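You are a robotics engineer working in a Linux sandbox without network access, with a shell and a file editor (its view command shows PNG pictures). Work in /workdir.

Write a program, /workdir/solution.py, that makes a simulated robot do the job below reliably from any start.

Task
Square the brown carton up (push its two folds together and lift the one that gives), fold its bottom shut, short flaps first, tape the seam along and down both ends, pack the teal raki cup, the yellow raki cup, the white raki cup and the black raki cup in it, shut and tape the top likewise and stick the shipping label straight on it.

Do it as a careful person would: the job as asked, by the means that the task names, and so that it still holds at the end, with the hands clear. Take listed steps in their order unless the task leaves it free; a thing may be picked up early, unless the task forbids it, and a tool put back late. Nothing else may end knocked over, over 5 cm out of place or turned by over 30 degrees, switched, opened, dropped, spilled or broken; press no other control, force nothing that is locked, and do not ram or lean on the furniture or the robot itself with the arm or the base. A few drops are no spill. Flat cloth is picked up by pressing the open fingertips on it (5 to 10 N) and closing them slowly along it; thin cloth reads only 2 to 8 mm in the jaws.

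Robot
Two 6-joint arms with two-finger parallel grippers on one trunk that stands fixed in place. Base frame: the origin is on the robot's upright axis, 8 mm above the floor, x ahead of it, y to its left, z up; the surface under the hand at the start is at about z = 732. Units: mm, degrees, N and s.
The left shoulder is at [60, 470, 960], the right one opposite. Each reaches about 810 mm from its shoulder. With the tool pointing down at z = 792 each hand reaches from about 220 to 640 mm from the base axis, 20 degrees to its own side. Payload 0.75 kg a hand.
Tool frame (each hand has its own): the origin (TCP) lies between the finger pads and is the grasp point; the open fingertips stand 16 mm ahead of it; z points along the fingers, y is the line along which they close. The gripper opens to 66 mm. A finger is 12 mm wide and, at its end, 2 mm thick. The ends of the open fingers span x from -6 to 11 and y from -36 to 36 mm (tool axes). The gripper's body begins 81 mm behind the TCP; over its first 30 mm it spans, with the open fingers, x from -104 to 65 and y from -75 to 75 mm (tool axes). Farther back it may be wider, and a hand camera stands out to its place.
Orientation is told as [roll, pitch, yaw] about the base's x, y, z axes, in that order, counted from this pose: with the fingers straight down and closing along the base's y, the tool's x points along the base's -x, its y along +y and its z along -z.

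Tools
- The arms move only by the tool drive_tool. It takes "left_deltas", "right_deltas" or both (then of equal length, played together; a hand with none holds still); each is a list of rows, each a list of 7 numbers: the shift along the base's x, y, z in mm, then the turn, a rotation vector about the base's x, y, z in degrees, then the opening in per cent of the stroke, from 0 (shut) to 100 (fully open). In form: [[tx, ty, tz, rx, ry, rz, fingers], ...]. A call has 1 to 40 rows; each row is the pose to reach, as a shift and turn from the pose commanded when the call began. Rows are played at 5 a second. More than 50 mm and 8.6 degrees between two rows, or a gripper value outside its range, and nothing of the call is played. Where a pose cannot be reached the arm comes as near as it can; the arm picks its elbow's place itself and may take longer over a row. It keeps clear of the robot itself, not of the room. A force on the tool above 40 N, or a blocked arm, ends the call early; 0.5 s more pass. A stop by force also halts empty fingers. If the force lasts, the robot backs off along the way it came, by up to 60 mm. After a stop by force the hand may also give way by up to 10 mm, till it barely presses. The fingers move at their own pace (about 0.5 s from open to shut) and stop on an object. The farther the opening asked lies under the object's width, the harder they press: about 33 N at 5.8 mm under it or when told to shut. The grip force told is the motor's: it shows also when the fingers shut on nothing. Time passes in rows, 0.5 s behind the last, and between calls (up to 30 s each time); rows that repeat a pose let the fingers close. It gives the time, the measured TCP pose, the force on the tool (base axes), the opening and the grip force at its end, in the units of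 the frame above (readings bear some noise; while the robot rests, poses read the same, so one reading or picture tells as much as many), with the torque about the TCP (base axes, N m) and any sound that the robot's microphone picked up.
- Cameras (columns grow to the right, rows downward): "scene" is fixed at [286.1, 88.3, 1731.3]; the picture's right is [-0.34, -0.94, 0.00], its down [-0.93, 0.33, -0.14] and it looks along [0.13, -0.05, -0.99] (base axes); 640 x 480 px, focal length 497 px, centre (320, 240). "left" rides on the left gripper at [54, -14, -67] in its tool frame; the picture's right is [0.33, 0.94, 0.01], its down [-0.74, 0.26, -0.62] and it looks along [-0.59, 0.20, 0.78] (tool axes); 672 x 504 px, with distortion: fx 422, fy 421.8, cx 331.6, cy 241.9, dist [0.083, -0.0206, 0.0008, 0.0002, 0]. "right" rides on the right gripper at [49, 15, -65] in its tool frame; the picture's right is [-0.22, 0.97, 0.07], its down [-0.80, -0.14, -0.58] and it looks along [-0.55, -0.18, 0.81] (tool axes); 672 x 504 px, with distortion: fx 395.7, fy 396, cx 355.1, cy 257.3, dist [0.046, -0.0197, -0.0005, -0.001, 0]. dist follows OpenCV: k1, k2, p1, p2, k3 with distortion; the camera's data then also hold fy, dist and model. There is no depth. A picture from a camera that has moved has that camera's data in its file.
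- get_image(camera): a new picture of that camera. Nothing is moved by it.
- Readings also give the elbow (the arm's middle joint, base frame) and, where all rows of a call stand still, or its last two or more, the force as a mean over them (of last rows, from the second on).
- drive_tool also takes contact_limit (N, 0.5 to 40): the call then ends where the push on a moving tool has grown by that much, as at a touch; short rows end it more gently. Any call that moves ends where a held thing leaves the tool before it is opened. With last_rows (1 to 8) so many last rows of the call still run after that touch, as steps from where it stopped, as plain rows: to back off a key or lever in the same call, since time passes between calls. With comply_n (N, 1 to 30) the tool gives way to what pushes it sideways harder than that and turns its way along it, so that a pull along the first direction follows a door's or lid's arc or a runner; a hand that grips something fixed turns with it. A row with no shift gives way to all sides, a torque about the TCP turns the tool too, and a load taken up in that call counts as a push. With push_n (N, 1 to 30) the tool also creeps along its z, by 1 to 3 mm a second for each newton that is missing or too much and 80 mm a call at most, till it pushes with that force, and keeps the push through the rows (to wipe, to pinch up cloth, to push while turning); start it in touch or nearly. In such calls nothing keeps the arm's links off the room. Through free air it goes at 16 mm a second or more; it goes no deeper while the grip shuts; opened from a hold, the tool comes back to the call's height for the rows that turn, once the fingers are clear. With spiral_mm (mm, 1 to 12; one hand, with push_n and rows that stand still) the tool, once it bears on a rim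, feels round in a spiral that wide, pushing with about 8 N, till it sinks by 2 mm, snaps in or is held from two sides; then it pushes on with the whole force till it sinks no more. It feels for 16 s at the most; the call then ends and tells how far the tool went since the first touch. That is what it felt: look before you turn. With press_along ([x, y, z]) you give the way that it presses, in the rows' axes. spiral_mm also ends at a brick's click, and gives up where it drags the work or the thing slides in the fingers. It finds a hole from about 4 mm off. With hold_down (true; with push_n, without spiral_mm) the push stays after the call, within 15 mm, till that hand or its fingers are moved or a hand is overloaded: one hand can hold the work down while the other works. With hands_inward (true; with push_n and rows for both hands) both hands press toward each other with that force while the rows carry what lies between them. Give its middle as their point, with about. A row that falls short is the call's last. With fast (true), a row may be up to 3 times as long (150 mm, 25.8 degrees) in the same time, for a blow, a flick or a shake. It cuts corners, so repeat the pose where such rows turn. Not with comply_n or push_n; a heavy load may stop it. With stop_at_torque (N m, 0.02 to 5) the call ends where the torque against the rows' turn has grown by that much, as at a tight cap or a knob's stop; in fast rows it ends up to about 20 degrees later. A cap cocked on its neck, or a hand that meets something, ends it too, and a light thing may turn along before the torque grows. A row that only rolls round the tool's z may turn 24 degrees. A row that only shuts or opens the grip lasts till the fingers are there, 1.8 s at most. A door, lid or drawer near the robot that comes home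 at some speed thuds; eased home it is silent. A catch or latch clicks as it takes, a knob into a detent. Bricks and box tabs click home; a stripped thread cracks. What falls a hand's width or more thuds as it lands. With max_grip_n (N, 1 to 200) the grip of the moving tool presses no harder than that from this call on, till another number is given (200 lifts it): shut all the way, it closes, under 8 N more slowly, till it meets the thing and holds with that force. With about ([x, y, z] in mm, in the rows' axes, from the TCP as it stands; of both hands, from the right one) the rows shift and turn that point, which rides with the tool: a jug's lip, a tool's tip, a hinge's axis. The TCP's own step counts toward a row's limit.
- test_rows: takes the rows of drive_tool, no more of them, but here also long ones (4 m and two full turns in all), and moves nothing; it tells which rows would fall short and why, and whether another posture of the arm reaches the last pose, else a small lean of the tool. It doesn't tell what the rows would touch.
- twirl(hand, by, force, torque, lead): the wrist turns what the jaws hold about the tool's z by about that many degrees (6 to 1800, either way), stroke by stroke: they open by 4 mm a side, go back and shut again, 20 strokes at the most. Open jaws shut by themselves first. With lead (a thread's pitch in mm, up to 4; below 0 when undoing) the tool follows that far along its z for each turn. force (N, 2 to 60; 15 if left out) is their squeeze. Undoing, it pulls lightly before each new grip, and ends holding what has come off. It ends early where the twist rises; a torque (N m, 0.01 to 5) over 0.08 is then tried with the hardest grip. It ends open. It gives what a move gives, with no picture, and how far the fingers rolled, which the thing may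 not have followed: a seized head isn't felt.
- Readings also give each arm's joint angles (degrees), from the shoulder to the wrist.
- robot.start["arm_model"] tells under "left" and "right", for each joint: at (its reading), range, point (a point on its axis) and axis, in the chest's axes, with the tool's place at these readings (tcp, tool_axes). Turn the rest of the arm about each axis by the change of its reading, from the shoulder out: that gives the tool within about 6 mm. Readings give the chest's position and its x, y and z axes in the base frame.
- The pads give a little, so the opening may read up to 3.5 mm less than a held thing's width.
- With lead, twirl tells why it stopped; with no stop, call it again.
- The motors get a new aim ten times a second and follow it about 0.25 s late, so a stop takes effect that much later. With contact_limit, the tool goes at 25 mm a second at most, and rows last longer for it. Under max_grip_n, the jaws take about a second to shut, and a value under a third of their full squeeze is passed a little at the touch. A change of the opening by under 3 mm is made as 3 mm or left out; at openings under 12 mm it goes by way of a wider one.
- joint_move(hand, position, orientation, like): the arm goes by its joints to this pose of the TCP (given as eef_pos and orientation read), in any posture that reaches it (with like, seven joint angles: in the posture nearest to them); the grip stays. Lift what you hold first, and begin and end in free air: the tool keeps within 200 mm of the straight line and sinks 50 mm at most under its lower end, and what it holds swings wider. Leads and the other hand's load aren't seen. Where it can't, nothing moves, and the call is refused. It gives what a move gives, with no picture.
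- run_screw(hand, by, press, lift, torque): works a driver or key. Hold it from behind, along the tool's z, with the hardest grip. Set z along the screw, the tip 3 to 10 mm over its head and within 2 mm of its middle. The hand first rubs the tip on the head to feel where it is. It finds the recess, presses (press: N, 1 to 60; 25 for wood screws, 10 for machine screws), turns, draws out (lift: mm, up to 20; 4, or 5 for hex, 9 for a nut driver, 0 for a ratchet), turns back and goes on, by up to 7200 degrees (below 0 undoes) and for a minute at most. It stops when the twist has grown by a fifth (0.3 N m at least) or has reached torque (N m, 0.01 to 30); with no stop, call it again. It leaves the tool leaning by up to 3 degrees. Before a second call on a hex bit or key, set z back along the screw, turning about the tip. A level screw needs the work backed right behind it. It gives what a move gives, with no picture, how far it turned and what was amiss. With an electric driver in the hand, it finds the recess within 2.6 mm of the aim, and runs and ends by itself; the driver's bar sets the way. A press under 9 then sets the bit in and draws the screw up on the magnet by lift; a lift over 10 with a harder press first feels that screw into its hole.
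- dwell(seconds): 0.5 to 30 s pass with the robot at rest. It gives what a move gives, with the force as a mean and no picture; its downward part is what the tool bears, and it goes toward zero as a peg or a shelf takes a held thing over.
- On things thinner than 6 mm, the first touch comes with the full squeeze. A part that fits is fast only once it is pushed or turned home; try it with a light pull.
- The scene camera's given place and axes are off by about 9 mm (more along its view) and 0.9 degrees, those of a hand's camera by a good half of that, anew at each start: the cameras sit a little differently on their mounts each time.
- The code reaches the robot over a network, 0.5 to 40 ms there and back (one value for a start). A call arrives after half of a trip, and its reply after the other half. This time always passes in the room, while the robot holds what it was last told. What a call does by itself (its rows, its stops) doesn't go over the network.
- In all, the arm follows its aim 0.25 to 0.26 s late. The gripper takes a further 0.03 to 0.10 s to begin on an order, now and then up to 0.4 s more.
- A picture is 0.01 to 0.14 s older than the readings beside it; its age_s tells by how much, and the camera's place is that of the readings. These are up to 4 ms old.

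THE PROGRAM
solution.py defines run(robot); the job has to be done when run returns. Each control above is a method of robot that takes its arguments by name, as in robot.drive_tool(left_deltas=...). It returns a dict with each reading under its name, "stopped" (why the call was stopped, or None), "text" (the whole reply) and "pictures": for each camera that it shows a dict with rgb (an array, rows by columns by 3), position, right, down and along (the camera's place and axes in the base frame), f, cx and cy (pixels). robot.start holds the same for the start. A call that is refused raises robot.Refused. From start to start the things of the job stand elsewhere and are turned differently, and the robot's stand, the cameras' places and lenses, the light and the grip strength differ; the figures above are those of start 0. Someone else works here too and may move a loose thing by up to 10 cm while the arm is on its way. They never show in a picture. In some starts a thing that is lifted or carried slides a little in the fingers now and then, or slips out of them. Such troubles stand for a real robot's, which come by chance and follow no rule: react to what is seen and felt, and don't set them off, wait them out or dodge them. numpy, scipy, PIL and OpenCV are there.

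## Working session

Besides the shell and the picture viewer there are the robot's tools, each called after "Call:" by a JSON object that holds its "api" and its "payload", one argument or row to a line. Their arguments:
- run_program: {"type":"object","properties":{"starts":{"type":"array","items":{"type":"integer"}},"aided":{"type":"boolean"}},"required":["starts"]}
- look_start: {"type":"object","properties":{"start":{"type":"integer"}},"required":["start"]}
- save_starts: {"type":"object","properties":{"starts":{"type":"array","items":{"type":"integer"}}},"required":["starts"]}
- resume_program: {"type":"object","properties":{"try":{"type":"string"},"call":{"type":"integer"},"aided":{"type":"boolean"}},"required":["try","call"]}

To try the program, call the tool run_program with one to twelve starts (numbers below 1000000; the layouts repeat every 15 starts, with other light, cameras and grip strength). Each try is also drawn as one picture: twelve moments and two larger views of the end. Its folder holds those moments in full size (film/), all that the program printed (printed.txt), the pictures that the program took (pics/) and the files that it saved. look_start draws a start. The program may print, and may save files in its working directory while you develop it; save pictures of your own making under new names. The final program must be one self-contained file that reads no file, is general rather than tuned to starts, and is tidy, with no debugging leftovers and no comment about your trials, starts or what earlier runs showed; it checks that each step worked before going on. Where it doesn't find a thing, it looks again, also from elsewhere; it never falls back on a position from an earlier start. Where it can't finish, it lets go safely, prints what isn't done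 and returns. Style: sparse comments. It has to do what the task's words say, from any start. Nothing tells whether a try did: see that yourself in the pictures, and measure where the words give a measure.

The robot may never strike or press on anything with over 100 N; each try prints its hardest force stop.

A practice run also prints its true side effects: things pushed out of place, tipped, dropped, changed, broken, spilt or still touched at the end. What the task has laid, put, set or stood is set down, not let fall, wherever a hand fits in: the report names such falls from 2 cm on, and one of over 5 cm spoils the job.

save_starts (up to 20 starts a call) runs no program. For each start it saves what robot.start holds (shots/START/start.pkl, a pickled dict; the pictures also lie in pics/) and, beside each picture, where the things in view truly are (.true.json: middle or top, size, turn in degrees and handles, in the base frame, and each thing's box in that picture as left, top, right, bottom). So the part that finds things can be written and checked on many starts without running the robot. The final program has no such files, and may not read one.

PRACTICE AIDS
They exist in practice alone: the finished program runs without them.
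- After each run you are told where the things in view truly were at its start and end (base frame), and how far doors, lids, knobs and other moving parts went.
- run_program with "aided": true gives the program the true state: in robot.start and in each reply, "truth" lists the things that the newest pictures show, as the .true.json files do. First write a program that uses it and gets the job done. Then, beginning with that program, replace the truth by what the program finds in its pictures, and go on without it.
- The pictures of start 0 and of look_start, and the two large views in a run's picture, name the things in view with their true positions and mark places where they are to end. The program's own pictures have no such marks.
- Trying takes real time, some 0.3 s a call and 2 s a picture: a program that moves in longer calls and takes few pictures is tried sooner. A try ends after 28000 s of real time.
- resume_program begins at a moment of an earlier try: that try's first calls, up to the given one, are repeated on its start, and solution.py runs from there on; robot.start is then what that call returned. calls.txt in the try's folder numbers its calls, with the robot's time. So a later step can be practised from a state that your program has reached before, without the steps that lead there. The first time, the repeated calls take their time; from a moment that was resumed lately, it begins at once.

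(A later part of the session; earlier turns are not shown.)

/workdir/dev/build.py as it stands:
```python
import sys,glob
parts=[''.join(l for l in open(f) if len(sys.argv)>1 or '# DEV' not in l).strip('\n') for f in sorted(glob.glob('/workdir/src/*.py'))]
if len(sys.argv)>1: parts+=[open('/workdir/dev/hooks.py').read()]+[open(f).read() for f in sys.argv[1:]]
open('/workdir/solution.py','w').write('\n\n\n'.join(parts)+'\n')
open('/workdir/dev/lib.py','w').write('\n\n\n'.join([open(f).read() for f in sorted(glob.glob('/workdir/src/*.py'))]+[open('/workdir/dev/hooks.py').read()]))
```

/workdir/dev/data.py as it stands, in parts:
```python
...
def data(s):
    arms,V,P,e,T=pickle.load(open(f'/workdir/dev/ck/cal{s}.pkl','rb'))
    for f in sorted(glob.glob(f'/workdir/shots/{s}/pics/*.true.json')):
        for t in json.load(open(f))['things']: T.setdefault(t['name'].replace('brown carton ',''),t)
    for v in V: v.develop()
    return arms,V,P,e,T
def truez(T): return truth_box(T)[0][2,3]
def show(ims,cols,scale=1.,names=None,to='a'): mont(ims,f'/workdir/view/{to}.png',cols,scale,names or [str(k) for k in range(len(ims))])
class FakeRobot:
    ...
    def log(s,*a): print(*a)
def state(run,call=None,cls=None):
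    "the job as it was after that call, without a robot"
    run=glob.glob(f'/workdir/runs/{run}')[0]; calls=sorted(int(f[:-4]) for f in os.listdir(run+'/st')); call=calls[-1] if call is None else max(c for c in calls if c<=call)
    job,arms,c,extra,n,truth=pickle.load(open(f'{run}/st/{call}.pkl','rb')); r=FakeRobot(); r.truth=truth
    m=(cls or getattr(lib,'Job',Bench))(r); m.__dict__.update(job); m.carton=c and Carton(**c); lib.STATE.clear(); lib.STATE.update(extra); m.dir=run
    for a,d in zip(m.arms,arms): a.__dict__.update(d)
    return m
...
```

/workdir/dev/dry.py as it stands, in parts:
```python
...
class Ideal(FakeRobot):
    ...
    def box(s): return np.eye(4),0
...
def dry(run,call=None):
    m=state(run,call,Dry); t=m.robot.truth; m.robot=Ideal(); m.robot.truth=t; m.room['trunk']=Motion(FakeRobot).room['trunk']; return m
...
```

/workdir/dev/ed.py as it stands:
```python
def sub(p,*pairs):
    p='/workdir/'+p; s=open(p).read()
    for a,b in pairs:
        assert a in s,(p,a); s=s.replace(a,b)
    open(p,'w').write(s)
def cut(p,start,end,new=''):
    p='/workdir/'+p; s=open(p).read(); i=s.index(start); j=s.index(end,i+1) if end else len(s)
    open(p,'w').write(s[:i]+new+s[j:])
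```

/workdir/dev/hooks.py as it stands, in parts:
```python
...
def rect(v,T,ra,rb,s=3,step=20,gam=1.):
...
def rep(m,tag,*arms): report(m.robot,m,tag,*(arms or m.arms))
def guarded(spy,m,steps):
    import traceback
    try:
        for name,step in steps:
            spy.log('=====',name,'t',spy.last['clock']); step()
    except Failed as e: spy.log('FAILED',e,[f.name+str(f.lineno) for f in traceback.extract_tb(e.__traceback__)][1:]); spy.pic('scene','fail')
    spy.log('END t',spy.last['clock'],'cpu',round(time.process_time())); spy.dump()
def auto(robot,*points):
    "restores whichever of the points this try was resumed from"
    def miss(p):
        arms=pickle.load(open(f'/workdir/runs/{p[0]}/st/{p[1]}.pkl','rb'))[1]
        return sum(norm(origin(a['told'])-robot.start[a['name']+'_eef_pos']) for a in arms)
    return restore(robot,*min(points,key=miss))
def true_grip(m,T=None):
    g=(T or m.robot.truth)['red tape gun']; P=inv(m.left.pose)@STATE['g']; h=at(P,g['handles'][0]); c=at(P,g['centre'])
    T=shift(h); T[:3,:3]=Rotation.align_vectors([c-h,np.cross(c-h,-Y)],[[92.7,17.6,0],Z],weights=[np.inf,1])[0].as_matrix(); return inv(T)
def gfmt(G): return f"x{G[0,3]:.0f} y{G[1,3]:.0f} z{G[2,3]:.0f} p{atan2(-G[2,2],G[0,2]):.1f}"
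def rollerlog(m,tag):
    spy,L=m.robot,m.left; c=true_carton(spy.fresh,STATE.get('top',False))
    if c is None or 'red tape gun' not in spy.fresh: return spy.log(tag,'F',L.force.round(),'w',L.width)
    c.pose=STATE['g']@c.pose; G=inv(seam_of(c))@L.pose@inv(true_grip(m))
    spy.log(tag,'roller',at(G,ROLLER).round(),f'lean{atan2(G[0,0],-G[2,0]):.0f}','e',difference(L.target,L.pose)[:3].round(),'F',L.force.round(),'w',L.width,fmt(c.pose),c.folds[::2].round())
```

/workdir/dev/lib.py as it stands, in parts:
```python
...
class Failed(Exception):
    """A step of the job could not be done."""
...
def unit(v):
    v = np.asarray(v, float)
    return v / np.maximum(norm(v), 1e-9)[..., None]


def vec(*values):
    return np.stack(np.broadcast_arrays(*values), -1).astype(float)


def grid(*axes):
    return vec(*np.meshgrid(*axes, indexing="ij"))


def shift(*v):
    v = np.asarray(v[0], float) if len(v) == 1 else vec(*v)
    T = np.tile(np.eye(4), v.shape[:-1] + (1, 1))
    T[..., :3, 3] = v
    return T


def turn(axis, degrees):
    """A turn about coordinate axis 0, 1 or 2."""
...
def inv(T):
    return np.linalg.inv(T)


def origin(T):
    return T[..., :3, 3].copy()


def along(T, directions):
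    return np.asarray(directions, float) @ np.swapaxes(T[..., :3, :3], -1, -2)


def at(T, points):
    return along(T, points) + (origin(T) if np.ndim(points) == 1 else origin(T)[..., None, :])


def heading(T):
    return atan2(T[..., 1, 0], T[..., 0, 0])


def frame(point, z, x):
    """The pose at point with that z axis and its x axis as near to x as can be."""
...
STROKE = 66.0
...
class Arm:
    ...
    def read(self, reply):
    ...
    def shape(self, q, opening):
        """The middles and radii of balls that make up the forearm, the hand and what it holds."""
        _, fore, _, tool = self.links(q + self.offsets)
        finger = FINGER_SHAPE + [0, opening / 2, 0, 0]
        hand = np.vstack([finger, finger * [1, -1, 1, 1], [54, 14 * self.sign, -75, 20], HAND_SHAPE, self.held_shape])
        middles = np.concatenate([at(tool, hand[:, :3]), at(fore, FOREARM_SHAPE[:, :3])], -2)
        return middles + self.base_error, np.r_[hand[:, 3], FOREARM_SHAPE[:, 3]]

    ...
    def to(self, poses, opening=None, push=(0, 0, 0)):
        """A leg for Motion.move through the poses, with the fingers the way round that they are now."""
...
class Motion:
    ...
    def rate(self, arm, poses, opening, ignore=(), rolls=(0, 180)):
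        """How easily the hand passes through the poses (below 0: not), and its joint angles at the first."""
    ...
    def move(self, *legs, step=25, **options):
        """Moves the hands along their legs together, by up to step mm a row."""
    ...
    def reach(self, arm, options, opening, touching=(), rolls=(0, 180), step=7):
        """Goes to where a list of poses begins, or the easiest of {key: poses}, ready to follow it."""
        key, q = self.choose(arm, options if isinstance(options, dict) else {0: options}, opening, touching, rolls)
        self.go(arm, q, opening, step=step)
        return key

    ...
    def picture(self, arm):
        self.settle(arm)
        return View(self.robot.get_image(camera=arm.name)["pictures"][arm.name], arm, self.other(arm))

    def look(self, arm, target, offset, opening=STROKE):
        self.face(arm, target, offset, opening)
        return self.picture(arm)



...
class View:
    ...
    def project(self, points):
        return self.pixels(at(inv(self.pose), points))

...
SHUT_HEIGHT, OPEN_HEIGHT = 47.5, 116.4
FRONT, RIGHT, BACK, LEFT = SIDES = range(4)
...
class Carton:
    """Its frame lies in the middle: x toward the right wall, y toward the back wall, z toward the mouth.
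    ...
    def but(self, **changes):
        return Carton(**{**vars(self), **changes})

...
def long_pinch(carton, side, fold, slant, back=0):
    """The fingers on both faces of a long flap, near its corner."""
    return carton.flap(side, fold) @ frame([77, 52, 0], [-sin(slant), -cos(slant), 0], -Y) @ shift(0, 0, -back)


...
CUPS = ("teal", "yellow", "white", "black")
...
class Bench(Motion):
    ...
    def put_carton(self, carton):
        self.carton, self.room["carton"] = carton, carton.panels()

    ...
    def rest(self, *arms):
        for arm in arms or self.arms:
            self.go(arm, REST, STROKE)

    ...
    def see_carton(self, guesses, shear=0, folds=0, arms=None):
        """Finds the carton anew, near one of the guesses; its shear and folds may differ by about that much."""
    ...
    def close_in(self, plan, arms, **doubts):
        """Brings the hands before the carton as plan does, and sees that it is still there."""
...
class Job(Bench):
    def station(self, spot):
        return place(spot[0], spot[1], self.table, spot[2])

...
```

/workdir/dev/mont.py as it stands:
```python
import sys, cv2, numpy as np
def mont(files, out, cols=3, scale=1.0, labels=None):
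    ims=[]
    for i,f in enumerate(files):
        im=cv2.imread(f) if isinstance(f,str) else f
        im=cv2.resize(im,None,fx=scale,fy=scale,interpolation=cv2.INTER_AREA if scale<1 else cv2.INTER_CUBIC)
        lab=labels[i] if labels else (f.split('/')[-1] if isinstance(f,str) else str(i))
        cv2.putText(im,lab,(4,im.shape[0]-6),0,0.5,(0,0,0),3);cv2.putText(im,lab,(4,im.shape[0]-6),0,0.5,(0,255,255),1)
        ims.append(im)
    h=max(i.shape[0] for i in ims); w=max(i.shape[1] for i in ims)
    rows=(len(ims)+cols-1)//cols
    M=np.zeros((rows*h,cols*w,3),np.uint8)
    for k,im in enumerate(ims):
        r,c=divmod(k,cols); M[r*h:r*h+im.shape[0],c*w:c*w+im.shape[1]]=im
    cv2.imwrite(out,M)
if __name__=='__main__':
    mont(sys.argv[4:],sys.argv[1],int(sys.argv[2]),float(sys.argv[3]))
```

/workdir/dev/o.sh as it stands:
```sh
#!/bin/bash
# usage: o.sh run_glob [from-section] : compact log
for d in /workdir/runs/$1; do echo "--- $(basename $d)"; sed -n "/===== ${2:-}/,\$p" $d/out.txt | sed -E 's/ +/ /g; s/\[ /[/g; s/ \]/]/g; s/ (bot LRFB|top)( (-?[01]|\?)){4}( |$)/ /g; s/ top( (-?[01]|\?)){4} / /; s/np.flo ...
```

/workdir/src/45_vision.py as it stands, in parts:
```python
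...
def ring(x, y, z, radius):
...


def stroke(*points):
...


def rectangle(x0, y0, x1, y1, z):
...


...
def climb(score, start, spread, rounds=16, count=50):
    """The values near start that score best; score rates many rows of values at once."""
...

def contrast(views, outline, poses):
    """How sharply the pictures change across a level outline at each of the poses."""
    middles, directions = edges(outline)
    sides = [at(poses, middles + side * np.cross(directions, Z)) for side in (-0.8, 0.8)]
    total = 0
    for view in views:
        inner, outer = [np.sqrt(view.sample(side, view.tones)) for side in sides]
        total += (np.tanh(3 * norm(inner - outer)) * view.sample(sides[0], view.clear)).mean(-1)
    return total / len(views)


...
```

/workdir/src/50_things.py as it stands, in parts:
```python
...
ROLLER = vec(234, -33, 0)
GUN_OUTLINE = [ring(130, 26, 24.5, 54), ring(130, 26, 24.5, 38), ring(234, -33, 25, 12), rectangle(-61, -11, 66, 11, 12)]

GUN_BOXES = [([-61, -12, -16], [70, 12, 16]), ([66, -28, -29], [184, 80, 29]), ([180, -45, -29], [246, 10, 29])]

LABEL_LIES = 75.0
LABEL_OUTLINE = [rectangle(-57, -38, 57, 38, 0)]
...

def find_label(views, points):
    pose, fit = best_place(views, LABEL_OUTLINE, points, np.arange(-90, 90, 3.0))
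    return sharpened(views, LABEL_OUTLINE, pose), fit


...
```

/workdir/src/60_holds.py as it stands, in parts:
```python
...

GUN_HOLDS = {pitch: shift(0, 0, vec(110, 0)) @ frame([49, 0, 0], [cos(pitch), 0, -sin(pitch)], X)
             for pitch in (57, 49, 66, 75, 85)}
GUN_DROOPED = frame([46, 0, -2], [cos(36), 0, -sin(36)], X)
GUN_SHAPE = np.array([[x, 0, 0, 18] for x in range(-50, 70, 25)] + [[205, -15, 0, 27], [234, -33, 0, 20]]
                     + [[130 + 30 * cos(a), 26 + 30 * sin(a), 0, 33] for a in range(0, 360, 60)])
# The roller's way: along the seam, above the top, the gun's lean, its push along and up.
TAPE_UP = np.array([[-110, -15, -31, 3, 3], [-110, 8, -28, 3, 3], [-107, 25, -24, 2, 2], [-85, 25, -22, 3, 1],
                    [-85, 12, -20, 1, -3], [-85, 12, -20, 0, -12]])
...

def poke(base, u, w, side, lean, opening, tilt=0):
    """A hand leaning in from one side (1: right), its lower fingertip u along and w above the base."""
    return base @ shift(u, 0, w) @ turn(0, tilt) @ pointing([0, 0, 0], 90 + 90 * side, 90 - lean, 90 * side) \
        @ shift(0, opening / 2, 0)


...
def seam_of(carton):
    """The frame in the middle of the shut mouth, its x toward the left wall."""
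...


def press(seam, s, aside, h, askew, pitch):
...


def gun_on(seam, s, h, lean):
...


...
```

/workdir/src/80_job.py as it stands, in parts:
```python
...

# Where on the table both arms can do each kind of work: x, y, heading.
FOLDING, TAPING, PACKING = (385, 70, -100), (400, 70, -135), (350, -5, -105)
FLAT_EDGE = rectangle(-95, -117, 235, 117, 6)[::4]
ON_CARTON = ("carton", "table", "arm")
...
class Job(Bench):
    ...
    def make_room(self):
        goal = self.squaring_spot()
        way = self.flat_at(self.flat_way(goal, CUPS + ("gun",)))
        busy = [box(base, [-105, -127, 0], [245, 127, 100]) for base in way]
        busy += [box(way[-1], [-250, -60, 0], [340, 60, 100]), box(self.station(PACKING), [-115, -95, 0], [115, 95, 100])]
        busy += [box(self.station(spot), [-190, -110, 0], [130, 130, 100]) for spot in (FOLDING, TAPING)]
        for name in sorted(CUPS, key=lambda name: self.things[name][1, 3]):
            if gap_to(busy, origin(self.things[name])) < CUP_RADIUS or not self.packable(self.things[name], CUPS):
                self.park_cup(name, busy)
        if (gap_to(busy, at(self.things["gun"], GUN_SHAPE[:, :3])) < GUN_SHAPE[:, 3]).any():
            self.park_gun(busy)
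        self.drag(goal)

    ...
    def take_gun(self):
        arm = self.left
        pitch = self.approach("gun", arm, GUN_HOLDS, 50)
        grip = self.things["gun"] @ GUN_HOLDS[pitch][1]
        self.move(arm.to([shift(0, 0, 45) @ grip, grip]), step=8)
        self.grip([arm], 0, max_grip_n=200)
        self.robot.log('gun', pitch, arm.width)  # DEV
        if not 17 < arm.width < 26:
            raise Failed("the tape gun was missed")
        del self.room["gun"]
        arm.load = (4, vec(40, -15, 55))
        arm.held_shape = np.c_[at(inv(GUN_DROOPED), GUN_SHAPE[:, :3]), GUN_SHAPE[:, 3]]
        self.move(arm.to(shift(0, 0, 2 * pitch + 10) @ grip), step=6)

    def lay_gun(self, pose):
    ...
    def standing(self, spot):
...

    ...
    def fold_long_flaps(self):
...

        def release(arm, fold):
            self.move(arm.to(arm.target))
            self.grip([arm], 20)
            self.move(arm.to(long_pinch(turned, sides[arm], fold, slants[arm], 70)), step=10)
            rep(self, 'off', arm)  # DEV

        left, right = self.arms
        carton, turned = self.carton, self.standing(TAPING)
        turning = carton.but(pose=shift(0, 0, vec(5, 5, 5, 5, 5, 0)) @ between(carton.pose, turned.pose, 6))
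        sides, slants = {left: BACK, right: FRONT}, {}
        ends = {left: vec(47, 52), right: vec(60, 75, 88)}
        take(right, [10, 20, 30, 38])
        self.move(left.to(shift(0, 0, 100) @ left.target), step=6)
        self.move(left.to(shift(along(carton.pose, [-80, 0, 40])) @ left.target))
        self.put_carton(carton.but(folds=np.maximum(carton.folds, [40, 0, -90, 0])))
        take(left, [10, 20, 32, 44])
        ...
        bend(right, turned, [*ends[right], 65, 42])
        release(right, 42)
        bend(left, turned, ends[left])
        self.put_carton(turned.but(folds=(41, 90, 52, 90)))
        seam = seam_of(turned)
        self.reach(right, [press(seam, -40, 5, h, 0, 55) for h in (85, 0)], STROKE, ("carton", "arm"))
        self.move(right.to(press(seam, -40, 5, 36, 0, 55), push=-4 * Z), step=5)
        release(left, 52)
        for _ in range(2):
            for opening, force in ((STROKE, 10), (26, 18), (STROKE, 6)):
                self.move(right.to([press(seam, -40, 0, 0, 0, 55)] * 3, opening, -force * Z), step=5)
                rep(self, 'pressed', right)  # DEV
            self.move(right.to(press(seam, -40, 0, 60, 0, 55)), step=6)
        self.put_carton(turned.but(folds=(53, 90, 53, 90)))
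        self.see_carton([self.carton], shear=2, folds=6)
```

```bash
cd /workdir && cat > /tmp/e.py <<'E'
exec(open('/workdir/dev/ed.py').read())
cut('src/60_holds.py','GUN_HOLDS =','GUN_SHAPE =','''GUN_HOLDS = {pitch: shift(0, 0, vec(110, 0)) @ gun_grip(49, 0, pitch) for pitch in (57, 49, 66, 75, 85)}
''')
cut('src/60_holds.py','TAPE_UP =','def poke','''TAPE_READY = np.array([[-165, 20, -25, 0, 0], [-140, 0, -28, 0, 0], [-122, -45, -33, 0, 0]])
TAPE_UP = np.array([[-110, -15, -31, 3, 3], [-110, 8, -28, 3, 3], [-107, 25, -24, 2, 2], [-85, 25, -22, 3, 1],
                    [-85, 12, -20, 1, -3], [-85, 12, -20, 0, -12]])
TAPE_ON = np.array([[-70, 12, -5, 3, -8], [-30, 12, 10, 3, -8], [0, 12, 20, 3, -8], [50, 12, 30, 3, -8],
                    [92, 12, 45, 3, -8], [108, 14, 58, 3, 0], [117, 0, 66, 1, -3], [110, -12, 66, -4, -3],
                    [110, -30, 66, -4, -3], [110, -48, 66, -4, -3]])
TAPE_OFF = np.array([[130, -40, 50, 0, 0], [170, -30, 50, 0, 0], [170, 60, 30, 0, 0]])


''')
sub('src/50_things.py',('''rectangle(-61, -11, 66, 11, 12)]

''','''rectangle(-61, -11, 66, 11, 12)]
GUN_IN_HAND = [ring(130, 26, 24.5, 54)[13:24], ring(130, 26, -22.5, 54)[17:24], stroke((71, -6, 13), (71, 6, 13)),
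               stroke((55, 20, -25), (55, 40, -25))]
GUN_PLATE = [stroke(*vec([56, 160, 238, 231, 191, 56, 56], [40, 39, -31, -41, -31, -14, 40], -29))]
'''),('def find_label(','''def gun_grip(x, z, pitch):
    """A hand on the gun's handle, in the gun's frame."""
    return shift(x, 0, z) @ turn(1, 90 + pitch) @ turn(2, 180)


def find_grip(own, others, hand):
    """How the gun has slid and swung in the hand, from that hand's view and others of its plate."""
    def score(values):
        poses = hand @ inv(shift(0, values[:, 3], 0) @ gun_grip(*values.T[:3]))
        return contrast([own], GUN_IN_HAND, poses) + 2 * contrast(others, GUN_PLATE, poses, 2)

    tries = grid(np.arange(30, 61, 1.5), np.arange(-9, 10, 1.5), np.arange(25, 66, 1.0), [-1.5, 1.5]).reshape(-1, 4)
    best = climb(score, tries[score(tries).argmax()], vec(1, 1, 1, 1))
    return shift(0, best[3], 0) @ gun_grip(*best[:3]), score(best[None])[0]


def find_label('''))
sub('src/45_vision.py',('def contrast(views, outline, poses):','def contrast(views, outline, poses, reach=0.8):'),('(-0.8, 0.8)','(-reach, reach)'))
sub('src/80_job.py',('''        arm.load = (4, vec(40, -15, 55))
        arm.held_shape = np.c_[at(inv(GUN_DROOPED), GUN_SHAPE[:, :3]), GUN_SHAPE[:, 3]]
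        self.move(arm.to(shift(0, 0, 2 * pitch + 10) @ grip), step=6)
''','''        self.carry_gun(gun_grip(45, 0, 40))
        self.move(arm.to(shift(0, 0, 2 * pitch + 10) @ grip), step=6)

    def carry_gun(self, grip):
        self.left.load = (4, at(inv(grip), [114, 15, -2]))
        self.left.held_shape = np.c_[at(inv(grip), GUN_SHAPE[:, :3]), GUN_SHAPE[:, 3]]
'''),('''        for _ in range(2):
            for opening, force in ((STROKE, 10), (26, 18), (STROKE, 6)):
                self.move(right.to([press(seam, -40, 0, 0, 0, 55)] * 3, opening, -force * Z), step=5)
                rep(self, 'pressed', right)  # DEV
            self.move(right.to(press(seam, -40, 0, 60, 0, 55)), step=6)
        self.put_carton(turned.but(folds=(53, 90, 53, 90)))
''','''        self.press_shut(press(seam, -40, 0, 0, 0, 55), 26)
        self.move(right.to(press(seam, -40, 0, 70, 0, 55)), step=6)
        self.put_carton(turned.but(folds=(48, 87, 48, 87)))
'''))
open('/workdir/src/80_job.py','a').write('''
    def press_shut(self, pose, narrow):
        """The right hand comes down on both long flaps, then draws its fingertips toward the seam."""
        self.move(self.right.to(pose, STROKE, -10 * Z), step=5)
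        self.move(self.right.to([pose] * 3, narrow, -18 * Z))
        rep(self, 'pressed', self.right)  # DEV

    def tape(self):
        def roll(*way, step=3):
            s, h, lean, forward, up = np.vstack(way).T
            poses, force = gun_on(seam, s, h, lean) @ grip, along(seam, vec(forward, 0, up))
            twist = np.cross(at(seam, vec(s, 0, h)) - origin(poses), force)
            self.move(left.to(poses, push=np.c_[force, twist]), step=step)
            rollerlog(self, f'{s[-1]} {h[-1]} {lean[-1]}')  # DEV
            return self.heard

        def plan(carton):
            self.reach(right, press(seam_of(carton), 42, 0, vec(85, 0), 35, 48), STROKE, ("carton", "arm"), (0,))

        left, right = self.arms
        self.rest(right)
        self.take_gun()
        seam, grip = seam_of(self.carton), gun_grip(45, 0, 40)
        self.reach(left, gun_on(seam, *TAPE_READY[:2].T[:3]) @ grip, 0, ("carton",), (0,), 4)
        gun = at(left.target @ inv(grip), [150, 0, -29])
        views = [self.look(right, gun, along(seam, eye)) for eye in ([210, -210, 60], [40, -280, 80])]
        grip, fit = find_grip(self.picture(left), views, left.pose)
        self.robot.log('grip', gfmt(grip), round(fit, 2), 'true', gfmt(true_grip(self)))  # DEV
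        self.carry_gun(grip)
        self.close_in(plan, [right], shear=1, folds=4)
        seam = seam_of(self.carton)
        self.press_shut(press(seam, 42, 0, 0, 35, 48), 34)
        roll(TAPE_READY, step=8)
        if not any("rip" in roll([-110, h, -33, 4.5, 0]) for h in range(-45, -20, 3)):
            raise Failed("the tape does not stick")
        for w in TAPE_UP: roll(w)
        self.move(right.to([press(seam, 48, 0, 25, 35, 48), press(seam, 30, -62, 35, 45, 42)]), step=8)
        rep(self, 'lifted', right)  # DEV
        self.move(right.to(press(seam, -10, -60, 20, 55, 35), 0), step=12)
        self.move(right.to(press(seam, -10, -60, 0, 55, 35), push=-18 * Z), step=5)
        rep(self, 'side', right)  # DEV
        for w in TAPE_ON: roll(w, step=4)
        cut = any("snap" in roll([110, -46, lean, -3, 0]) for lean in range(60, 19, -5))
        roll(TAPE_OFF, step=6)
        self.move(right.to(press(seam, -10, -60, 70, 55, 35)), step=6)
        self.put_carton(self.carton.but(folds=[90] * 4))
        rep(self, 'taped', right)  # DEV
        self.lay_gun(self.things["gun"])
        self.see_carton([self.carton], shear=1, folds=4)
''')
E
python3 /tmp/e.py; cat > exp/x.py <<'E'
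def run(robot):
    spy,m=auto(robot,('080_start1',299))
    guarded(spy,m,[('tape',m.tape)])
E
python3 dev/build.py exp/x.py; cat > /tmp/t.py <<'E'
exec(open('/workdir/dev/data.py').read())
m=state('080_start1'); V=views(m,300); t=time.time()
for o in([1,3],[1],[3]): G,f=find_grip(V[-1],[V[k] for k in o],m.left.pose); print(gfmt(G),f,time.time()-t)
E
python3 /tmp/t.py
```

```text
x44 y-0 z-0 p49.2 0.4803391 1.496976375579834
x45 y-0 z-4 p49.1 0.4438307 2.258720636367798
x42 y-1 z4 p47.9 0.5685557 2.947200298309326
```

Call:
{"api": "resume_program", "payload": {
  "try": "080_start1",
  "call": 299,
  "aided": true
}}

```text
start 1: the program ran to its end; ended at 735 s after 9 calls; force stops 0; side effects: pk gun is still touched; picture: runs/081_start1/film.png
truly, at the start (base frame, mm): teal raki cup middle [432.0, -163.0, 759.0], turned 63.0 degrees; brown carton inside top [460.0, 289.0, 808.0], turned -108.0 degrees; yellow raki cup middle [378.0, 8.0, 759.0], turned -8.0 degrees; white raki cup middle [311.0, -171.0, 759.0], turned 150.0 degrees; black raki cup middle [465.0, -69.0, 759.0], turned 8.0 degrees; shipping label middle [581.0, -146.0, 809.0], turned -113.0 degrees; label feeder middle [605.0, -157.0, 772.0], turned -113.0 degrees; brown carton back bottom flap middle [378.0, 168.0, 745.0], turned to 0.0 degrees (shut 90.0, open 0.0); brown carton right bottom flap middle [374.0, 143.0, 738.0], turned to -0.0 degrees (shut 90.0, open 0.0); brown carton right wall middle [448.0, 119.0, 738.0], turned to 2.0 degrees (shut 90.0, open 0.0); brown carton right top flap middle [522.0, 96.0, 738.0], turned to -0.0 degrees (shut 90.0, open 0.0); brown carton back wall middle [456.0, 143.0, 745.0], turned to 178.0 degrees (shut 90.0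, open 0.0); brown carton back top flap middle [533.0, 119.0, 745.0], turned to 0.0 degrees (shut 90.0, open 0.0); brown carton front bottom flap middle [421.0, 301.0, 736.0], turned to 0.0 degrees (shut 90.0, open 0.0); brown carton left bottom flap middle [432.0, 324.0, 742.0], turned to 0.0 degrees (shut 90.0, open 0.0); brown carton left wall middle [506.0, 301.0, 742.0], turned to 2.0 degrees (shut 90.0, open 0.0)
truly, at the end (base frame, mm): brown carton middle [353.0, 116.0, 851.0], turned -135.0 degrees; teal raki cup middle [432.0, -163.0, 759.0], turned 63.0 degrees; brown carton inside top [404.0, 65.0, 890.0], turned -135.0 degrees; yellow raki cup middle [376.0, -241.0, 759.0], turned -29.0 degrees; white raki cup middle [311.0, -171.0, 759.0], turned 150.0 degrees; black raki cup middle [478.0, -247.0, 759.0], turned -6.0 degrees; shipping label middle [581.0, -146.0, 809.0], turned -113.0 degrees; red tape gun middle [422.0, 497.0, 871.0], turned 18.0 degrees; loop handle middle [500.0, 710.0, 775.0], turned 4.0 degrees; slate slab middle [416.0, 746.0, 747.0], turned -86.0 degrees; brown carton left wall middle [473.0, 133.0, 851.0], turned to 89.8 degrees (shut 90.0, open 0.0); brown carton left bottom flap middle [447.0, 108.0, 895.0], turned to 86.7 degrees (shut 90.0, open 0.0); brown carton front top flap middle [354.0, 116.0, 769.0], turned to 1.2 degrees (shut 90.0, open 0.0); brown carton front bottom flap middle [372.0, 97.0, 920.0], turned to 48.9 degrees (shut 90.0, open 0.0); blue t-shirt middle [566.0, -540.0, 761.0], its own corners (two of the hem, then the upper outer ends) [[512.0, -567.0, 740.0], [535.0, -519.0, 736.0], [577.0, -573.0, 735.0], [555.0, -395.0, 741.0]], the middle of its top edge [603.0, -500.0, 736.0], 20% lying open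; brown carton back bottom flap middle [435.0, 33.0, 920.0], turned to 49.6 degrees (shut 90.0, open 0.0)
truly, parts that move: brown carton back bottom flap turns from 90 (shut) to 0 (open) degrees: 0 at the start, -6 to 90.3 on the way, 49.6 at the end; brown carton right bottom flap turns from 90 (shut) to 0 (open) degrees: -0 at the start, -0 to 107.9 on the way, 86.7 at the end; brown carton right wall turns from 90 (shut) to 0 (open) degrees: 2 at the start, 2 to 91.6 on the way, 89.8 at the end; brown carton right top flap turns from 90 (shut) to 0 (open) degrees: -0 at the start, -0 to -0 on the way, -0 at the end; brown carton back wall turns from 90 (shut) to 0 (open) degrees: 178 at the start, 88.4 to 178 on the way, 90.2 at the end; brown carton back top flap turns from 90 (shut) to 0 (open) degrees: 0 at the start, -1.9 to 4.4 on the way, -0.1 at the end; brown carton front bottom flap turns from 90 (shut) to 0 (open) degrees: 0 at the start, -1.5 to 90.3 on the way, 48.9 at the end; brown carton left bottom flap turns from 90 (shut) to 0 (open) degrees: 0 at the start, 0 to 106.1 on the way, 86.7 at the end
```

```bash
cd /workdir && dev/o.sh '081_*' tape | sed -E 's/\.( |\])/\1/g' | cut -c1-150
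```

```text
--- 081_start1
#299 ===== tape t 709.4
#304 spot gun 1 [342 456 762][0 0 19] 0.27 [-1.4 0.5 0.4 0.5]
#306 gun 49 21.7
#307 FAILED the left hand has no room to work ['tape1670', 'reach467', 'choose382']
#308 END t 734.5 cpu 3
```

```bash
cd /workdir && cat > /tmp/t.py <<'E'
exec(open('/workdir/dev/dry.py').read())
m=dry('080_start1'); L,R=m.arms; IG=('carton','arm','gun','label','leaflet')+CUPS
print([round(truez(data(s)[4])) for s in range(0)])
UP=np.r_[[[-150,0,-12],[-122,-45,-31],[-110,-45,-31]],TAPE_UP[:,:3]]; ON=np.r_[TAPE_ON[:,:3],[[110,-46,35]],TAPE_OFF[:,:3]]
def ev(spot,sealed,tz):
    m.table=tz; m.room['table']=[box(np.eye(4),[100,-1900,600],[1200,1900,tz])]
    c=Carton(m.station(spot)@shift(0,0,SHUT_HEIGHT if sealed else OPEN_HEIGHT),90,[90]*4,sealed); S=seam_of(c); r=[]
    for p in(34,51):
        G=gun_grip(45,0,p); m.carry_gun(G); r.append(m.rate(L,gun_on(S,*np.r_[UP,ON].T)@G,22,IG,(0,))[0])
    L.held_shape=np.zeros((0,4))
    r.append(m.rate(R,np.r_[press(S,42,0,vec(85,0),35,48),[press(S,-10,-60,0,55,35)]],40,IG,(0,))[0])
    r.append(m.rate(R,press(S,-40,0,vec(85,0),0,55),66,IG,(0,))[0])
    r.append(max(m.rate(R,long_pinch(c,FRONT,vec(42,88),s),24,IG)[0] for s in(55,42,62)))
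    r.append(max(m.rate(L,long_pinch(c,BACK,vec(42,52),s),24,IG)[0] for s in(55,42,62)))
    return np.array(r)
for sealed in(0,1):
    out=[]
    for sp in grid([390,405,420,435,450],[30,50,70,90],[-142,-135,-128]).reshape(-1,3):
        r=np.minimum(ev(sp,sealed,731),ev(sp,sealed,752)); out.append((r.min()+.1*r.mean(),sp,r))
    for o in sorted(out,key=lambda o:-o[0])[:6]: print(sealed,o[1],o[2].round())
E
python3 /tmp/t.py
```

```text
[]Traceback (most recent call last):
  File "/tmp/t.py", line 19, in <module>
    r=np.minimum(ev(sp,sealed,731),ev(sp,sealed,752)); out.append((r.min()+.1*r.mean(),sp,r))
                 ~~^^^^^^^^^^^^^^^
  File "/tmp/t.py", line 11, in ev
    r.append(m.rate(R,np.r_[press(S,42,0,vec(85,0),35,48),[press(S,-10,-60,0,55,35)]],40,IG,(0,))[0])
                            ~~~~~^^^^^^^^^^^^^^^^^^^^^^^^
  File "/workdir/dev/lib.py", line 1076, in press
    return seam @ pointing([s, aside, h + 6 * cos(pitch)], askew, pitch)
                  ~~~~~~~~^^^^^^^^^^^^^^^^^^^^^^^^^^^^^^^^^^^^^^^^^^^^^^
  File "/workdir/dev/lib.py", line 174, in pointing
    return shift(point) @ turn(2, head) @ turn(1, 90 + pitch) @ turn(2, roll) @ shift(-TIP)
           ~~~~~^^^^^^^
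  File "/workdir/dev/lib.py", line 55, in shift
    v = np.asarray(v[0], float) if len(v) == 1 else vec(*v)
        ~~~~~~~~~~^^^^^^^^^^^^^
ValueError: setting an array element with a sequence. The requested array has an inhomogeneous shape after 1 dimensions. The detected shape was (3,) + inhomogeneous part.
```

```bash
cd /workdir && sed -i 's/pointing(\[s, aside, h + 6 \* cos(pitch)\], askew, pitch)/pointing(vec(s, aside, h + 6 * cos(pitch)), askew, pitch)/' src/60_holds.py && grep -n "def press" -A1 src/60_holds.py && python3 dev/build.py exp/x.py && head -3 /tmp/t.py && python3 /tmp/t.py
```

```text
83:def press(seam, s, aside, h, askew, pitch):
84-    return seam @ pointing(vec(s, aside, h + 6 * cos(pitch)), askew, pitch)
exec(open('/workdir/dev/dry.py').read())
m=dry('080_start1'); L,R=m.arms; IG=('carton','arm','gun','label','leaflet')+CUPS
print([round(truez(data(s)[4])) for s in range(0)])
[]
0 [ 390.   90. -135.] [14. 14. 15. 15. 15. 15.]
0 [ 390.   70. -135.] [14. 14. 15. 15. 15. 15.]
0 [ 405.   90. -135.] [ 8. 15.  7. 15. 15. 15.]
0 [ 405.   70. -135.] [-2. 15. 15. 15. 15. 15.]
0 [ 390.   50. -128.] [-2. 15. 15. 15. 15. 15.]
0 [ 390.   70. -128.] [-2. 15. 15. 15. 15. 15.]
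1 [ 405.   90. -128.] [14. 13. 12. 15. 15. 15.]
1 [ 420.   90. -128.] [15. 14.  8. 15. 15. 15.]
1 [ 420.   50. -135.] [ 6.  6. 15. 15. 15. 15.]
1 [ 420.   70. -135.] [ 6.  6. 15. 15. 15. 15.]
1 [ 420.   90. -135.] [ 6.  6. 12. 15. 15. 15.]
1 [ 435.   90. -135.] [ 2. 15.  9. 15. 15. 15.]
```

```bash
cd /workdir && cat > /tmp/e.py <<'E'
exec(open('/workdir/dev/ed.py').read())
sub('src/80_job.py',('''# Where on the table both arms can do each kind of work: x, y, heading.
FOLDING, TAPING, PACKING = (385, 70, -100), (400, 70, -135), (350, -5, -105)
''','''# Where on the table both arms can do each kind of work (x, y, heading); taping: the bottom, the top.
FOLDING, PACKING, TAPING = (385, 70, -100), (350, -5, -105), ((392, 78, -135), (420, 78, -131))
'''),('for spot in (FOLDING, TAPING)]','for spot in (FOLDING, *TAPING)]'),('self.standing(TAPING)','self.standing(TAPING[self.carton.sealed])'),('[-110, h, -33, 4.5, 0]','[-110, h, -31, 4.5, 0]'))
sub('src/60_holds.py',('[[-165, 20, -25, 0, 0], [-140, 0, -28, 0, 0], [-122, -45, -33, 0, 0]]','[[-150, 0, -12, 0, 0], [-122, -45, -31, 0, 0]]'),('[[-110, -15, -31, 3, 3]','[[-110, -15, -30, 3, 3]'))
sub('src/80_job.py',('*TAPE_READY[:2].T[:3]','*TAPE_READY.T[:3]'))
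E
python3 /tmp/e.py; cat > exp/x.py <<'E'
def run(robot):
    spy,m=auto(robot,('079_start1',252))
    guarded(spy,m,[('long',m.fold_long_flaps),('tape',m.tape)])
E
python3 dev/build.py exp/x.py
```

```text
(no output)
```

Call:
{"api": "resume_program", "payload": {
  "try": "079_start1",
  "call": 252,
  "aided": true
}}

```text
start 1: the program ran to its end; ended at 904 s after 123 calls; force stops 0; side effects: none; picture: runs/082_start1/film.png
truly, at the start (base frame, mm): teal raki cup middle [432.0, -163.0, 759.0], turned 63.0 degrees; brown carton inside top [460.0, 289.0, 808.0], turned -108.0 degrees; yellow raki cup middle [378.0, 8.0, 759.0], turned -8.0 degrees; white raki cup middle [311.0, -171.0, 759.0], turned 150.0 degrees; black raki cup middle [465.0, -69.0, 759.0], turned 8.0 degrees; shipping label middle [581.0, -146.0, 809.0], turned -113.0 degrees; label feeder middle [605.0, -157.0, 772.0], turned -113.0 degrees; brown carton back bottom flap middle [378.0, 168.0, 745.0], turned to 0.0 degrees (shut 90.0, open 0.0); brown carton right bottom flap middle [374.0, 143.0, 738.0], turned to -0.0 degrees (shut 90.0, open 0.0); brown carton right wall middle [448.0, 119.0, 738.0], turned to 2.0 degrees (shut 90.0, open 0.0); brown carton right top flap middle [522.0, 96.0, 738.0], turned to -0.0 degrees (shut 90.0, open 0.0); brown carton back wall middle [456.0, 143.0, 745.0], turned to 178.0 degrees (shut 90.0, open 0.0); brown carton back top flap middle [533.0, 119.0, 745.0], turned to 0.0 degrees (shut 90.0, open 0.0); brown carton front bottom flap middle [421.0, 301.0, 736.0], turned to 0.0 degrees (shut 90.0, open 0.0); brown carton left bottom flap middle [432.0, 324.0, 742.0], turned to 0.0 degrees (shut 90.0, open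 0.0); brown carton left wall middle [506.0, 301.0, 742.0], turned to 2.0 degrees (shut 90.0, open 0.0)
truly, at the end (base frame, mm): brown carton middle [327.0, 144.0, 851.0], turned -135.0 degrees; teal raki cup middle [432.0, -163.0, 759.0], turned 63.0 degrees; brown carton inside top [378.0, 93.0, 890.0], turned -135.0 degrees; yellow raki cup middle [376.0, -241.0, 759.0], turned -29.0 degrees; white raki cup middle [311.0, -171.0, 759.0], turned 150.0 degrees; black raki cup middle [478.0, -247.0, 759.0], turned -6.0 degrees; shipping label middle [581.0, -146.0, 809.0], turned -113.0 degrees; brown carton right bottom flap middle [333.0, 47.0, 893.0], turned to 89.9 degrees (shut 90.0, open 0.0); brown carton left bottom flap middle [418.0, 135.0, 893.0], turned to 89.9 degrees (shut 90.0, open 0.0); brown carton front bottom flap middle [352.0, 119.0, 896.0], turned to 90.3 degrees (shut 90.0, open 0.0); brown carton back bottom flap middle [398.0, 63.0, 896.0], turned to 90.3 degrees (shut 90.0, open 0.0); brown carton right wall middle [307.0, 23.0, 851.0], turned to 87.3 degrees (shut 90.0, open 0.0); brown carton left wall middle [444.0, 159.0, 851.0], turned to 87.3 degrees (shut 90.0, open 0.0); brown carton back wall middle [424.0, 38.0, 851.0], turned to 92.7 degrees (shut 90.0, open 0.0); red tape gun middle [432.0, 499.0, 763.0], turned 19.0 degrees; brown carton left top flap middle [444.0, 159.0, 773.0], turned to -0.0 degrees (shut 90.0, open 0.0)
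truly, parts that move: brown carton back bottom flap turns from 90 (shut) to 0 (open) degrees: 0 at the start, -6 to 90.3 on the way, 90.3 at the end; brown carton right bottom flap turns from 90 (shut) to 0 (open) degrees: -0 at the start, -0 to 107.8 on the way, 89.9 at the end; brown carton right wall turns from 90 (shut) to 0 (open) degrees: 2 at the start, 2 to 90.9 on the way, 87.3 at the end; brown carton right top flap turns from 90 (shut) to 0 (open) degrees: -0 at the start, -0.1 to -0 on the way, -0.1 at the end; brown carton back wall turns from 90 (shut) to 0 (open) degrees: 178 at the start, 89.1 to 178 on the way, 92.7 at the end; brown carton back top flap turns from 90 (shut) to 0 (open) degrees: 0 at the start, -3.6 to 0.7 on the way, -1 at the end; brown carton front bottom flap turns from 90 (shut) to 0 (open) degrees: 0 at the start, -1.5 to 90.3 on the way, 90.3 at the end; brown carton left bottom flap turns from 90 (shut) to 0 (open) degrees: 0 at the start, 0 to 106 on the way, 89.9 at the end
```

```bash
cd /workdir && dev/o.sh '082_*' tape | sed -E 's/\.( |\])/\1/g; s/\.0 / /g' | cut -c1-150
```

```text
--- 082_start1
#292 ===== tape t 697.4
#297 spot gun 1 [343 456 762][0 0 19] 0.27 [-1.1 0.9 0.4 0.5]
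#299 gun 49 21.7
#311 grip x47 y-1 z3 p46.7 0.57 true x45 y-3 z1 p48.4
#315 close in 0.75
#323 carton [382 94 849][0 0 -137] 91 [46 75 48 88] 0.93 off[0.5 -2.3 -0.1 -0 -0 0.6] true 90 [45 86.3 45 86.3]
#326 pressed wall 87 87 93 bot LRFB 90 90 90 90 [331 146 851][-90 0 -137] R e[-3 2 0] F[0 1 15] w35
#327 -122 -45 -31 roller [-121 9 -49] lean31 e [2 0 -3] F [-0 4 -4] w 21.7 [382 94 850][0 0 -137] [90 90]
#328 -110 -45 -31 roller [-111 5 -50] lean30 e [5 -0 -0] F [-4 -6 -4] w 21.7 [382 94 850][0 0 -137] [90 90]
#329 -110 -42 -31 roller [-111 9 -50] lean29 e [6 2 -1] F [-3 -5 -5] w 22 [382 94 850][0 0 -137] [90 90]
#330 -110 -39 -31 roller [-111 7 -50] lean28 e [6 2 -3] F [-3 -4 -6] w 22 [382 94 850][0 0 -137] [90 90]
#331 >> heard: rip
#331 -110 -36 -31 roller [-111 7 -46] lean29 e [7 2 -2] F [-2 -4 -6] w 22 [382 94 850][0 0 -137] [90 90]
#332 -110 -15 -30 roller [-111 5 -17] lean28 e [6 1 5] F [-3 -2 -5] w 22 [382 94 850][0 0 -137] [90 90]
#333 -110 8 -28 roller [-101 3 12] lean27 e [13 5 7] F [-1 -1 -4] w 22 [382 94 850][0 0 -137] [90 90]
#334 -107 25 -24 roller [-99 1 25] lean24 e [12 3 3] F [1 0 -5] w 21.7 [382 94 850][0 0 -137] [90 90]
#335 -85 25 -22 roller [-70 3 23] lean22 e [16 7 -0] F [0 -4 -3] w 21.7 [382 94 850][0 0 -137] [90 90]
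#336 >> heard: snap, rip
#336 -85 12 -20 roller [-77 7 13] lean22 e [5 3 2] F [-0 -3 2] w 21.7 [382 94 850][0 0 -137] [90 90]
#337 -85 12 -20 roller [-77 6 13] lean22 e [3 3 -0] F [1 -1 4] w 22 [382 94 849][0 0 -137] [90 90]
#338 lifted wall 87 87 93 bot LRFB 90 90 90 90 [331 147 851][-90 0 -137] R e[1 0 1] F[4 4 0] w34
#340 side wall 87 87 93 bot LRFB 90 90 90 90 [331 147 851][-90 0 -137] R e[0 -1 1] F[-1 -1 18] w0
#341 >> heard: rip
#341 -70 12 -5 roller [-43 -0 13] lean10 e [12 7 -2] F [1 -3 3] w 22 [382 94 850][0 0 -137] [90 90]
#342 >> heard: rip, rip, rip
#342 -30 12 10 roller [-6 -1 13] lean-6 e [10 8 1] F [0 -2 4] w 22 [382 94 849][0 0 -137] [90 90]
#343 >> heard: rip
#343 0 12 20 roller [16 0 12] lean-18 e [9 7 2] F [-2 -0 4] w 21.7 [382 94 849][0 0 -137] [90 90]
#344 >> heard: rip, rip, rip
#344 50 12 30 roller [65 4 12] lean-29 e [8 11 1] F [-3 -0 3] w 21.7 [382 94 850][0 0 -137] [90 90]
#345 >> heard: rip, rip
#345 92 12 45 roller [115 13 -7] lean-42 e [7 18 -14] F [-3 -0 -4] w 21.7 [382 94 850][0 0 -137] [90 90]
#346 108 14 58 roller [125 7 10] lean-57 e [8 16 -2] F [-3 -1 -4] w 21.7 [382 94 850][0 0 -137] [90 90]
#347 117 0 66 roller [119 6 -15] lean-63 e [1 6 -6] F [-4 0 -4] w 21.7 [382 94 850][0 0 -137] [90 90]
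#348 >> heard: rip
#348 110 -12 66 roller [113 -1 -31] lean-61 e [-0 -2 -2] F [5 3 -4] w 22 [380 95 850][0 0 -136] [90 90]
#349 >> heard: rip
#349 110 -30 66 roller [112 -2 -51] lean-61 e [-1 -3 -5] F [4 4 -2] w 22 [379 95 850][0 0 -135] [90 90]
#350 110 -48 66 roller [112 -2 -69] lean-61 e [-2 -3 -5] F [4 4 -4] w 22 [379 95 850][0 0 -135] [90 90]
#351 110 -46 60 roller [113 -4 -63] lean-55 e [-1 -4 -1] F [5 2 -6] w 22 [379 95 850][0 0 -135] [90 90]
#352 110 -46 55 roller [112 -6 -60] lean-50 e [-2 -6 0] F [5 1 -6] w 22 [379 95 850][0 0 -135] [90 90]
#353 110 -46 50 roller [113 -6 -62] lean-45 e [-3 -6 -1] F [5 1 -4] w 22 [379 95 850][0 0 -135] [90 90]
#354 >> heard: snap
#354 110 -46 45 roller [111 -5 -59] lean-41 e [-2 -6 -2] F [5 0 -4] w 22 [379 95 850][0 0 -135] [90 90]
#355 170 60 30 roller [183 -5 49] lean-25 e [-0 2 -1] F [-0 0 -5] w 22 [379 95 850][0 0 -135] [90 90]
#356 taped wall 87 87 93 bot LRFB 90 90 90 90 [326 145 851][-90 0 -135] R e[0 -1 2] F[-1 0 -1] w0
#375 carton [379 94 849][0 0 -136] 89 [85 89 86 94] 0.93 off[0 -0.5 -0.1 0 0 -0.5] true 87 [90.3 89.9 90.3 89.9]
#375 END t 903.9 cpu 14
```

```bash
cd /workdir && sed -E 's/ +/ /g; s/\.( |\])/\1/g; s/\[ /[/g; s/ w 2.*//' runs/048*/out.txt | cut -c1-110 | head -36; grep -h "heard" -A1 runs/047*/out.txt runs/046*/out.txt | sed -E 's/ +/ /g; s/\.( |\])/\1/g; s/\[ /[/g; s/ w 2.*//' | cut -c1-100 | head -24
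cat > /tmp/t.py <<'E'
exec(open('/workdir/dev/data.py').read())
m=state('082_start1'); V=views(m,357); S=seam_of(m.carton)
def crop(v):
    c=v.project(origin(S)).astype(int); im=cv2.copyMakeBorder(v.rgb[:,:,::-1],200,200,200,200,0); return im[c[1]+200-130:c[1]+200+130,c[0]+200-165:c[0]+200+165].copy()
show([crop(v) for v in V],4,1.)
E
python3 /tmp/t.py
```

```text
#141 s-120 z-45 roller s-120.5 h-47.3 w-2.6 lean-33 e [0 0 -1] F [-0 6 -6]
#142 s-111 z-45 roller s-114.8 h-52.7 w3.1 lean-29 e [8 2 1] F [-2 -10 -3]
#143 s-111 z-42 roller s-114.1 h-51.7 w4.3 lean-29 e [9 3 0] F [-2 -4 -5]
#144 s-111 z-39 roller s-115.3 h-52.0 w3.0 lean-28 e [9 3 -2] F [-4 -3 -5]
#145 >> heard: rip
#145 s-111 z-36 roller s-113.2 h-44.0 w3.7 lean-28 e [11 4 3] F [-3 -5 -4]
#146 s-111 z-15 roller s-112.8 h-17.4 w3.4 lean-27 e [9 4 7] F [-1 -4 -4]
#147 >> heard: rip
#147 s-111 z8 roller s-99.8 h13.8 w5.3 lean-26 e [17 8 11] F [1 -6 -3]
#148 s-108 z26 roller s-105.8 h23.5 w1.8 lean-22 e [8 3 2] F [-1 -1 -6]
#149 s-85 z26 roller s-101.7 h17.0 w-1.1 lean-18 e [-5 -4 -2] F [-0 -10 -2]
#150 s-85 z14 roller s-99.8 h14.1 w-0.7 lean-18 e [-7 -5 4] F [-1 -7 2]
#151 s-85 z14 roller s-99.9 h13.7 w-1.5 lean-19 e [-9 -6 3] F [-1 -7 7]
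#151 top wall 92 ? 88 bot LRFB 90 90 90 90 top ? 0 ? ? [366 142 866][-90 0 -130] R e[-1 2 1] F[-1 0 16] w65
#152 Rup wall 92 ? 88 bot LRFB 90 90 90 90 top ? 0 ? ? [366 142 866][-90 0 -130] R e[-1 0 -4] F[-2 -2 0] w66
#153 Roff wall 92 ? 88 bot LRFB 90 90 90 90 top ? 0 ? ? [366 142 866][-90 0 -130] R e[1 0 -2] F[-3 -2 -1] w66
#155 Rside wall 92 ? 88 bot LRFB 90 90 90 90 top ? 0 ? ? [366 142 866][-90 0 -130] R e[0 2 1] F[1 1 16] w0
#155 [38.1 45.3 61.1 61.7 53.3 -79.9]
#156 >> heard: rip, rip
#156 s-70 z14 roller s-46.0 h14.5 w3.8 lean-9 e [13 8 -2] F [1 -3 3]
#157 >> heard: rip, rip
#157 s-30 z14 roller s-9.5 h15.4 w1.3 lean7 e [11 10 1] F [1 -3 5]
#158 >> heard: rip, rip
#158 s0 z14 roller s13.9 h15.3 w1.4 lean19 e [9 10 1] F [-0 -1 6]
#159 >> heard: rip, rip
#159 s50 z14 roller s59.0 h15.3 w-1.1 lean31 e [7 11 -0] F [-3 -1 3]
#160 >> heard: rip, rip
#160 s92 z14 roller s114.9 h-2.6 w-7.8 lean43 e [7 20 -14] F [-4 1 -6]
#161 s110 z16 roller s124.9 h13.6 w-1.8 lean58 e [6 17 -2] F [-5 -0 -5]
#162 s119 z0 roller s122.7 h-7.5 w-2.2 lean65 e [1 6 -6] F [-5 -1 -5]
#163 >> heard: rip
#163 s112 z-12 roller s112.6 h-25.5 w1.7 lean63 e [-1 -5 -6] F [8 3 -4]
#164 >> heard: rip
#164 s112 z-30 roller s113.1 h-46.2 w1.7 lean62 e [-1 -6 -6] F [4 4 -2]
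#165 s112 z-50 roller s114.2 h-65.8 w0.2 lean62 e [-2 -6 -5] F [3 3 -2]
#166 s114 z-52 roller s117.0 h-67.6 w1.0 lean56 e [-2 -4 -7] F [5 0 -5]
#147 >> heard: rip
#147 s-110 z-30 roller s-112.5 h-40.8 w4.9 lean-23 e [16 7 2] F [-3 2 -6]
--
#149 >> heard: rip
#149 s-110 z5 roller s-112.6 h-6.8 w6.2 lean-23 e [17 7 2] F [-4 -1 -6]
--
#152 >> heard: rip
#152 s-88 z17 roller s-108.0 h6.3 w3.3 lean-22 e [2 -0 5] F [-3 -10 0]
--
#161 >> heard: rip
#161 s-30 z14 roller s-111.9 h-2.7 w5.4 lean16 e [4 2 -16] F [-1 -6 -3]
#162 >> heard: rip
#162 s0 z14 roller s-108.1 h9.7 w6.4 lean27 e [1 2 -10] F [-4 -3 1]
--
#164 >> heard: snap
#164 s92 z14 roller s6.0 h15.9 w-36.5 lean42 e [9 21 -6] F [-3 -1 -2]
--
#144 >> heard: rip
#144 f4 roller s-114.8 h-29.2 w0.4 lean-26 e [5 2 0] F [-2 -8 -3]
```

View /workdir/view/a.png

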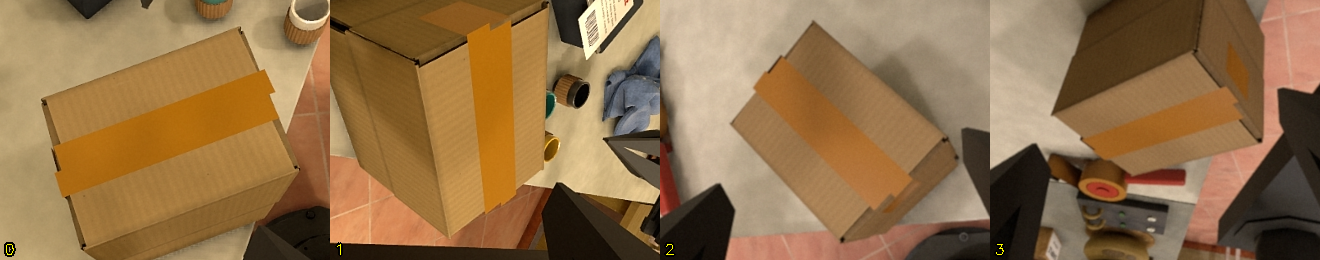

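```bash
cd /workdir && cat >> dev/data.py <<'E'
def unwrap(m,V,s=2.6):
    "top with both end walls folded out, each from its best view"
    S=seam_of(m.carton); out=[]
    for T,ra in((S@shift(-98.5,0,0)@turn(1,-90),(-90,0)),(S,(-112,112)),(S@shift(98.5,0,0)@turn(1,90),(0,90))):
        mid=at(T,[np.mean(ra),0,0]); v=max(V,key=lambda v:unit(origin(v.pose)-mid)@T[:3,2]); out+=[rect(v,T,ra,(-45,45),s,gam=.8)]; out+=[out[-1][:,:4]*0]
    return np.hstack(out)
E
cat > /tmp/t.py <<'E'
exec(open('/workdir/dev/data.py').read())
m=state('082_start1'); V=views(m,357); a=unwrap(m,V)
fs=glob.glob('/workdir/runs/048*/my/*look*.png')+glob.glob('/workdir/runs/049*/my/*look*.png'); print(fs)
b=np.hstack([cv2.imread(f) for f in fs]); b=cv2.resize(b,(a.shape[1],int(b.shape[0]*a.shape[1]/b.shape[1])))
cv2.imwrite('/workdir/view/a.png',np.vstack([a,b]))
E
python3 /tmp/t.py
```

```text
['/workdir/runs/048_start7/my/176_look_r.png', '/workdir/runs/049_start7/my/182_look_l.png']
```

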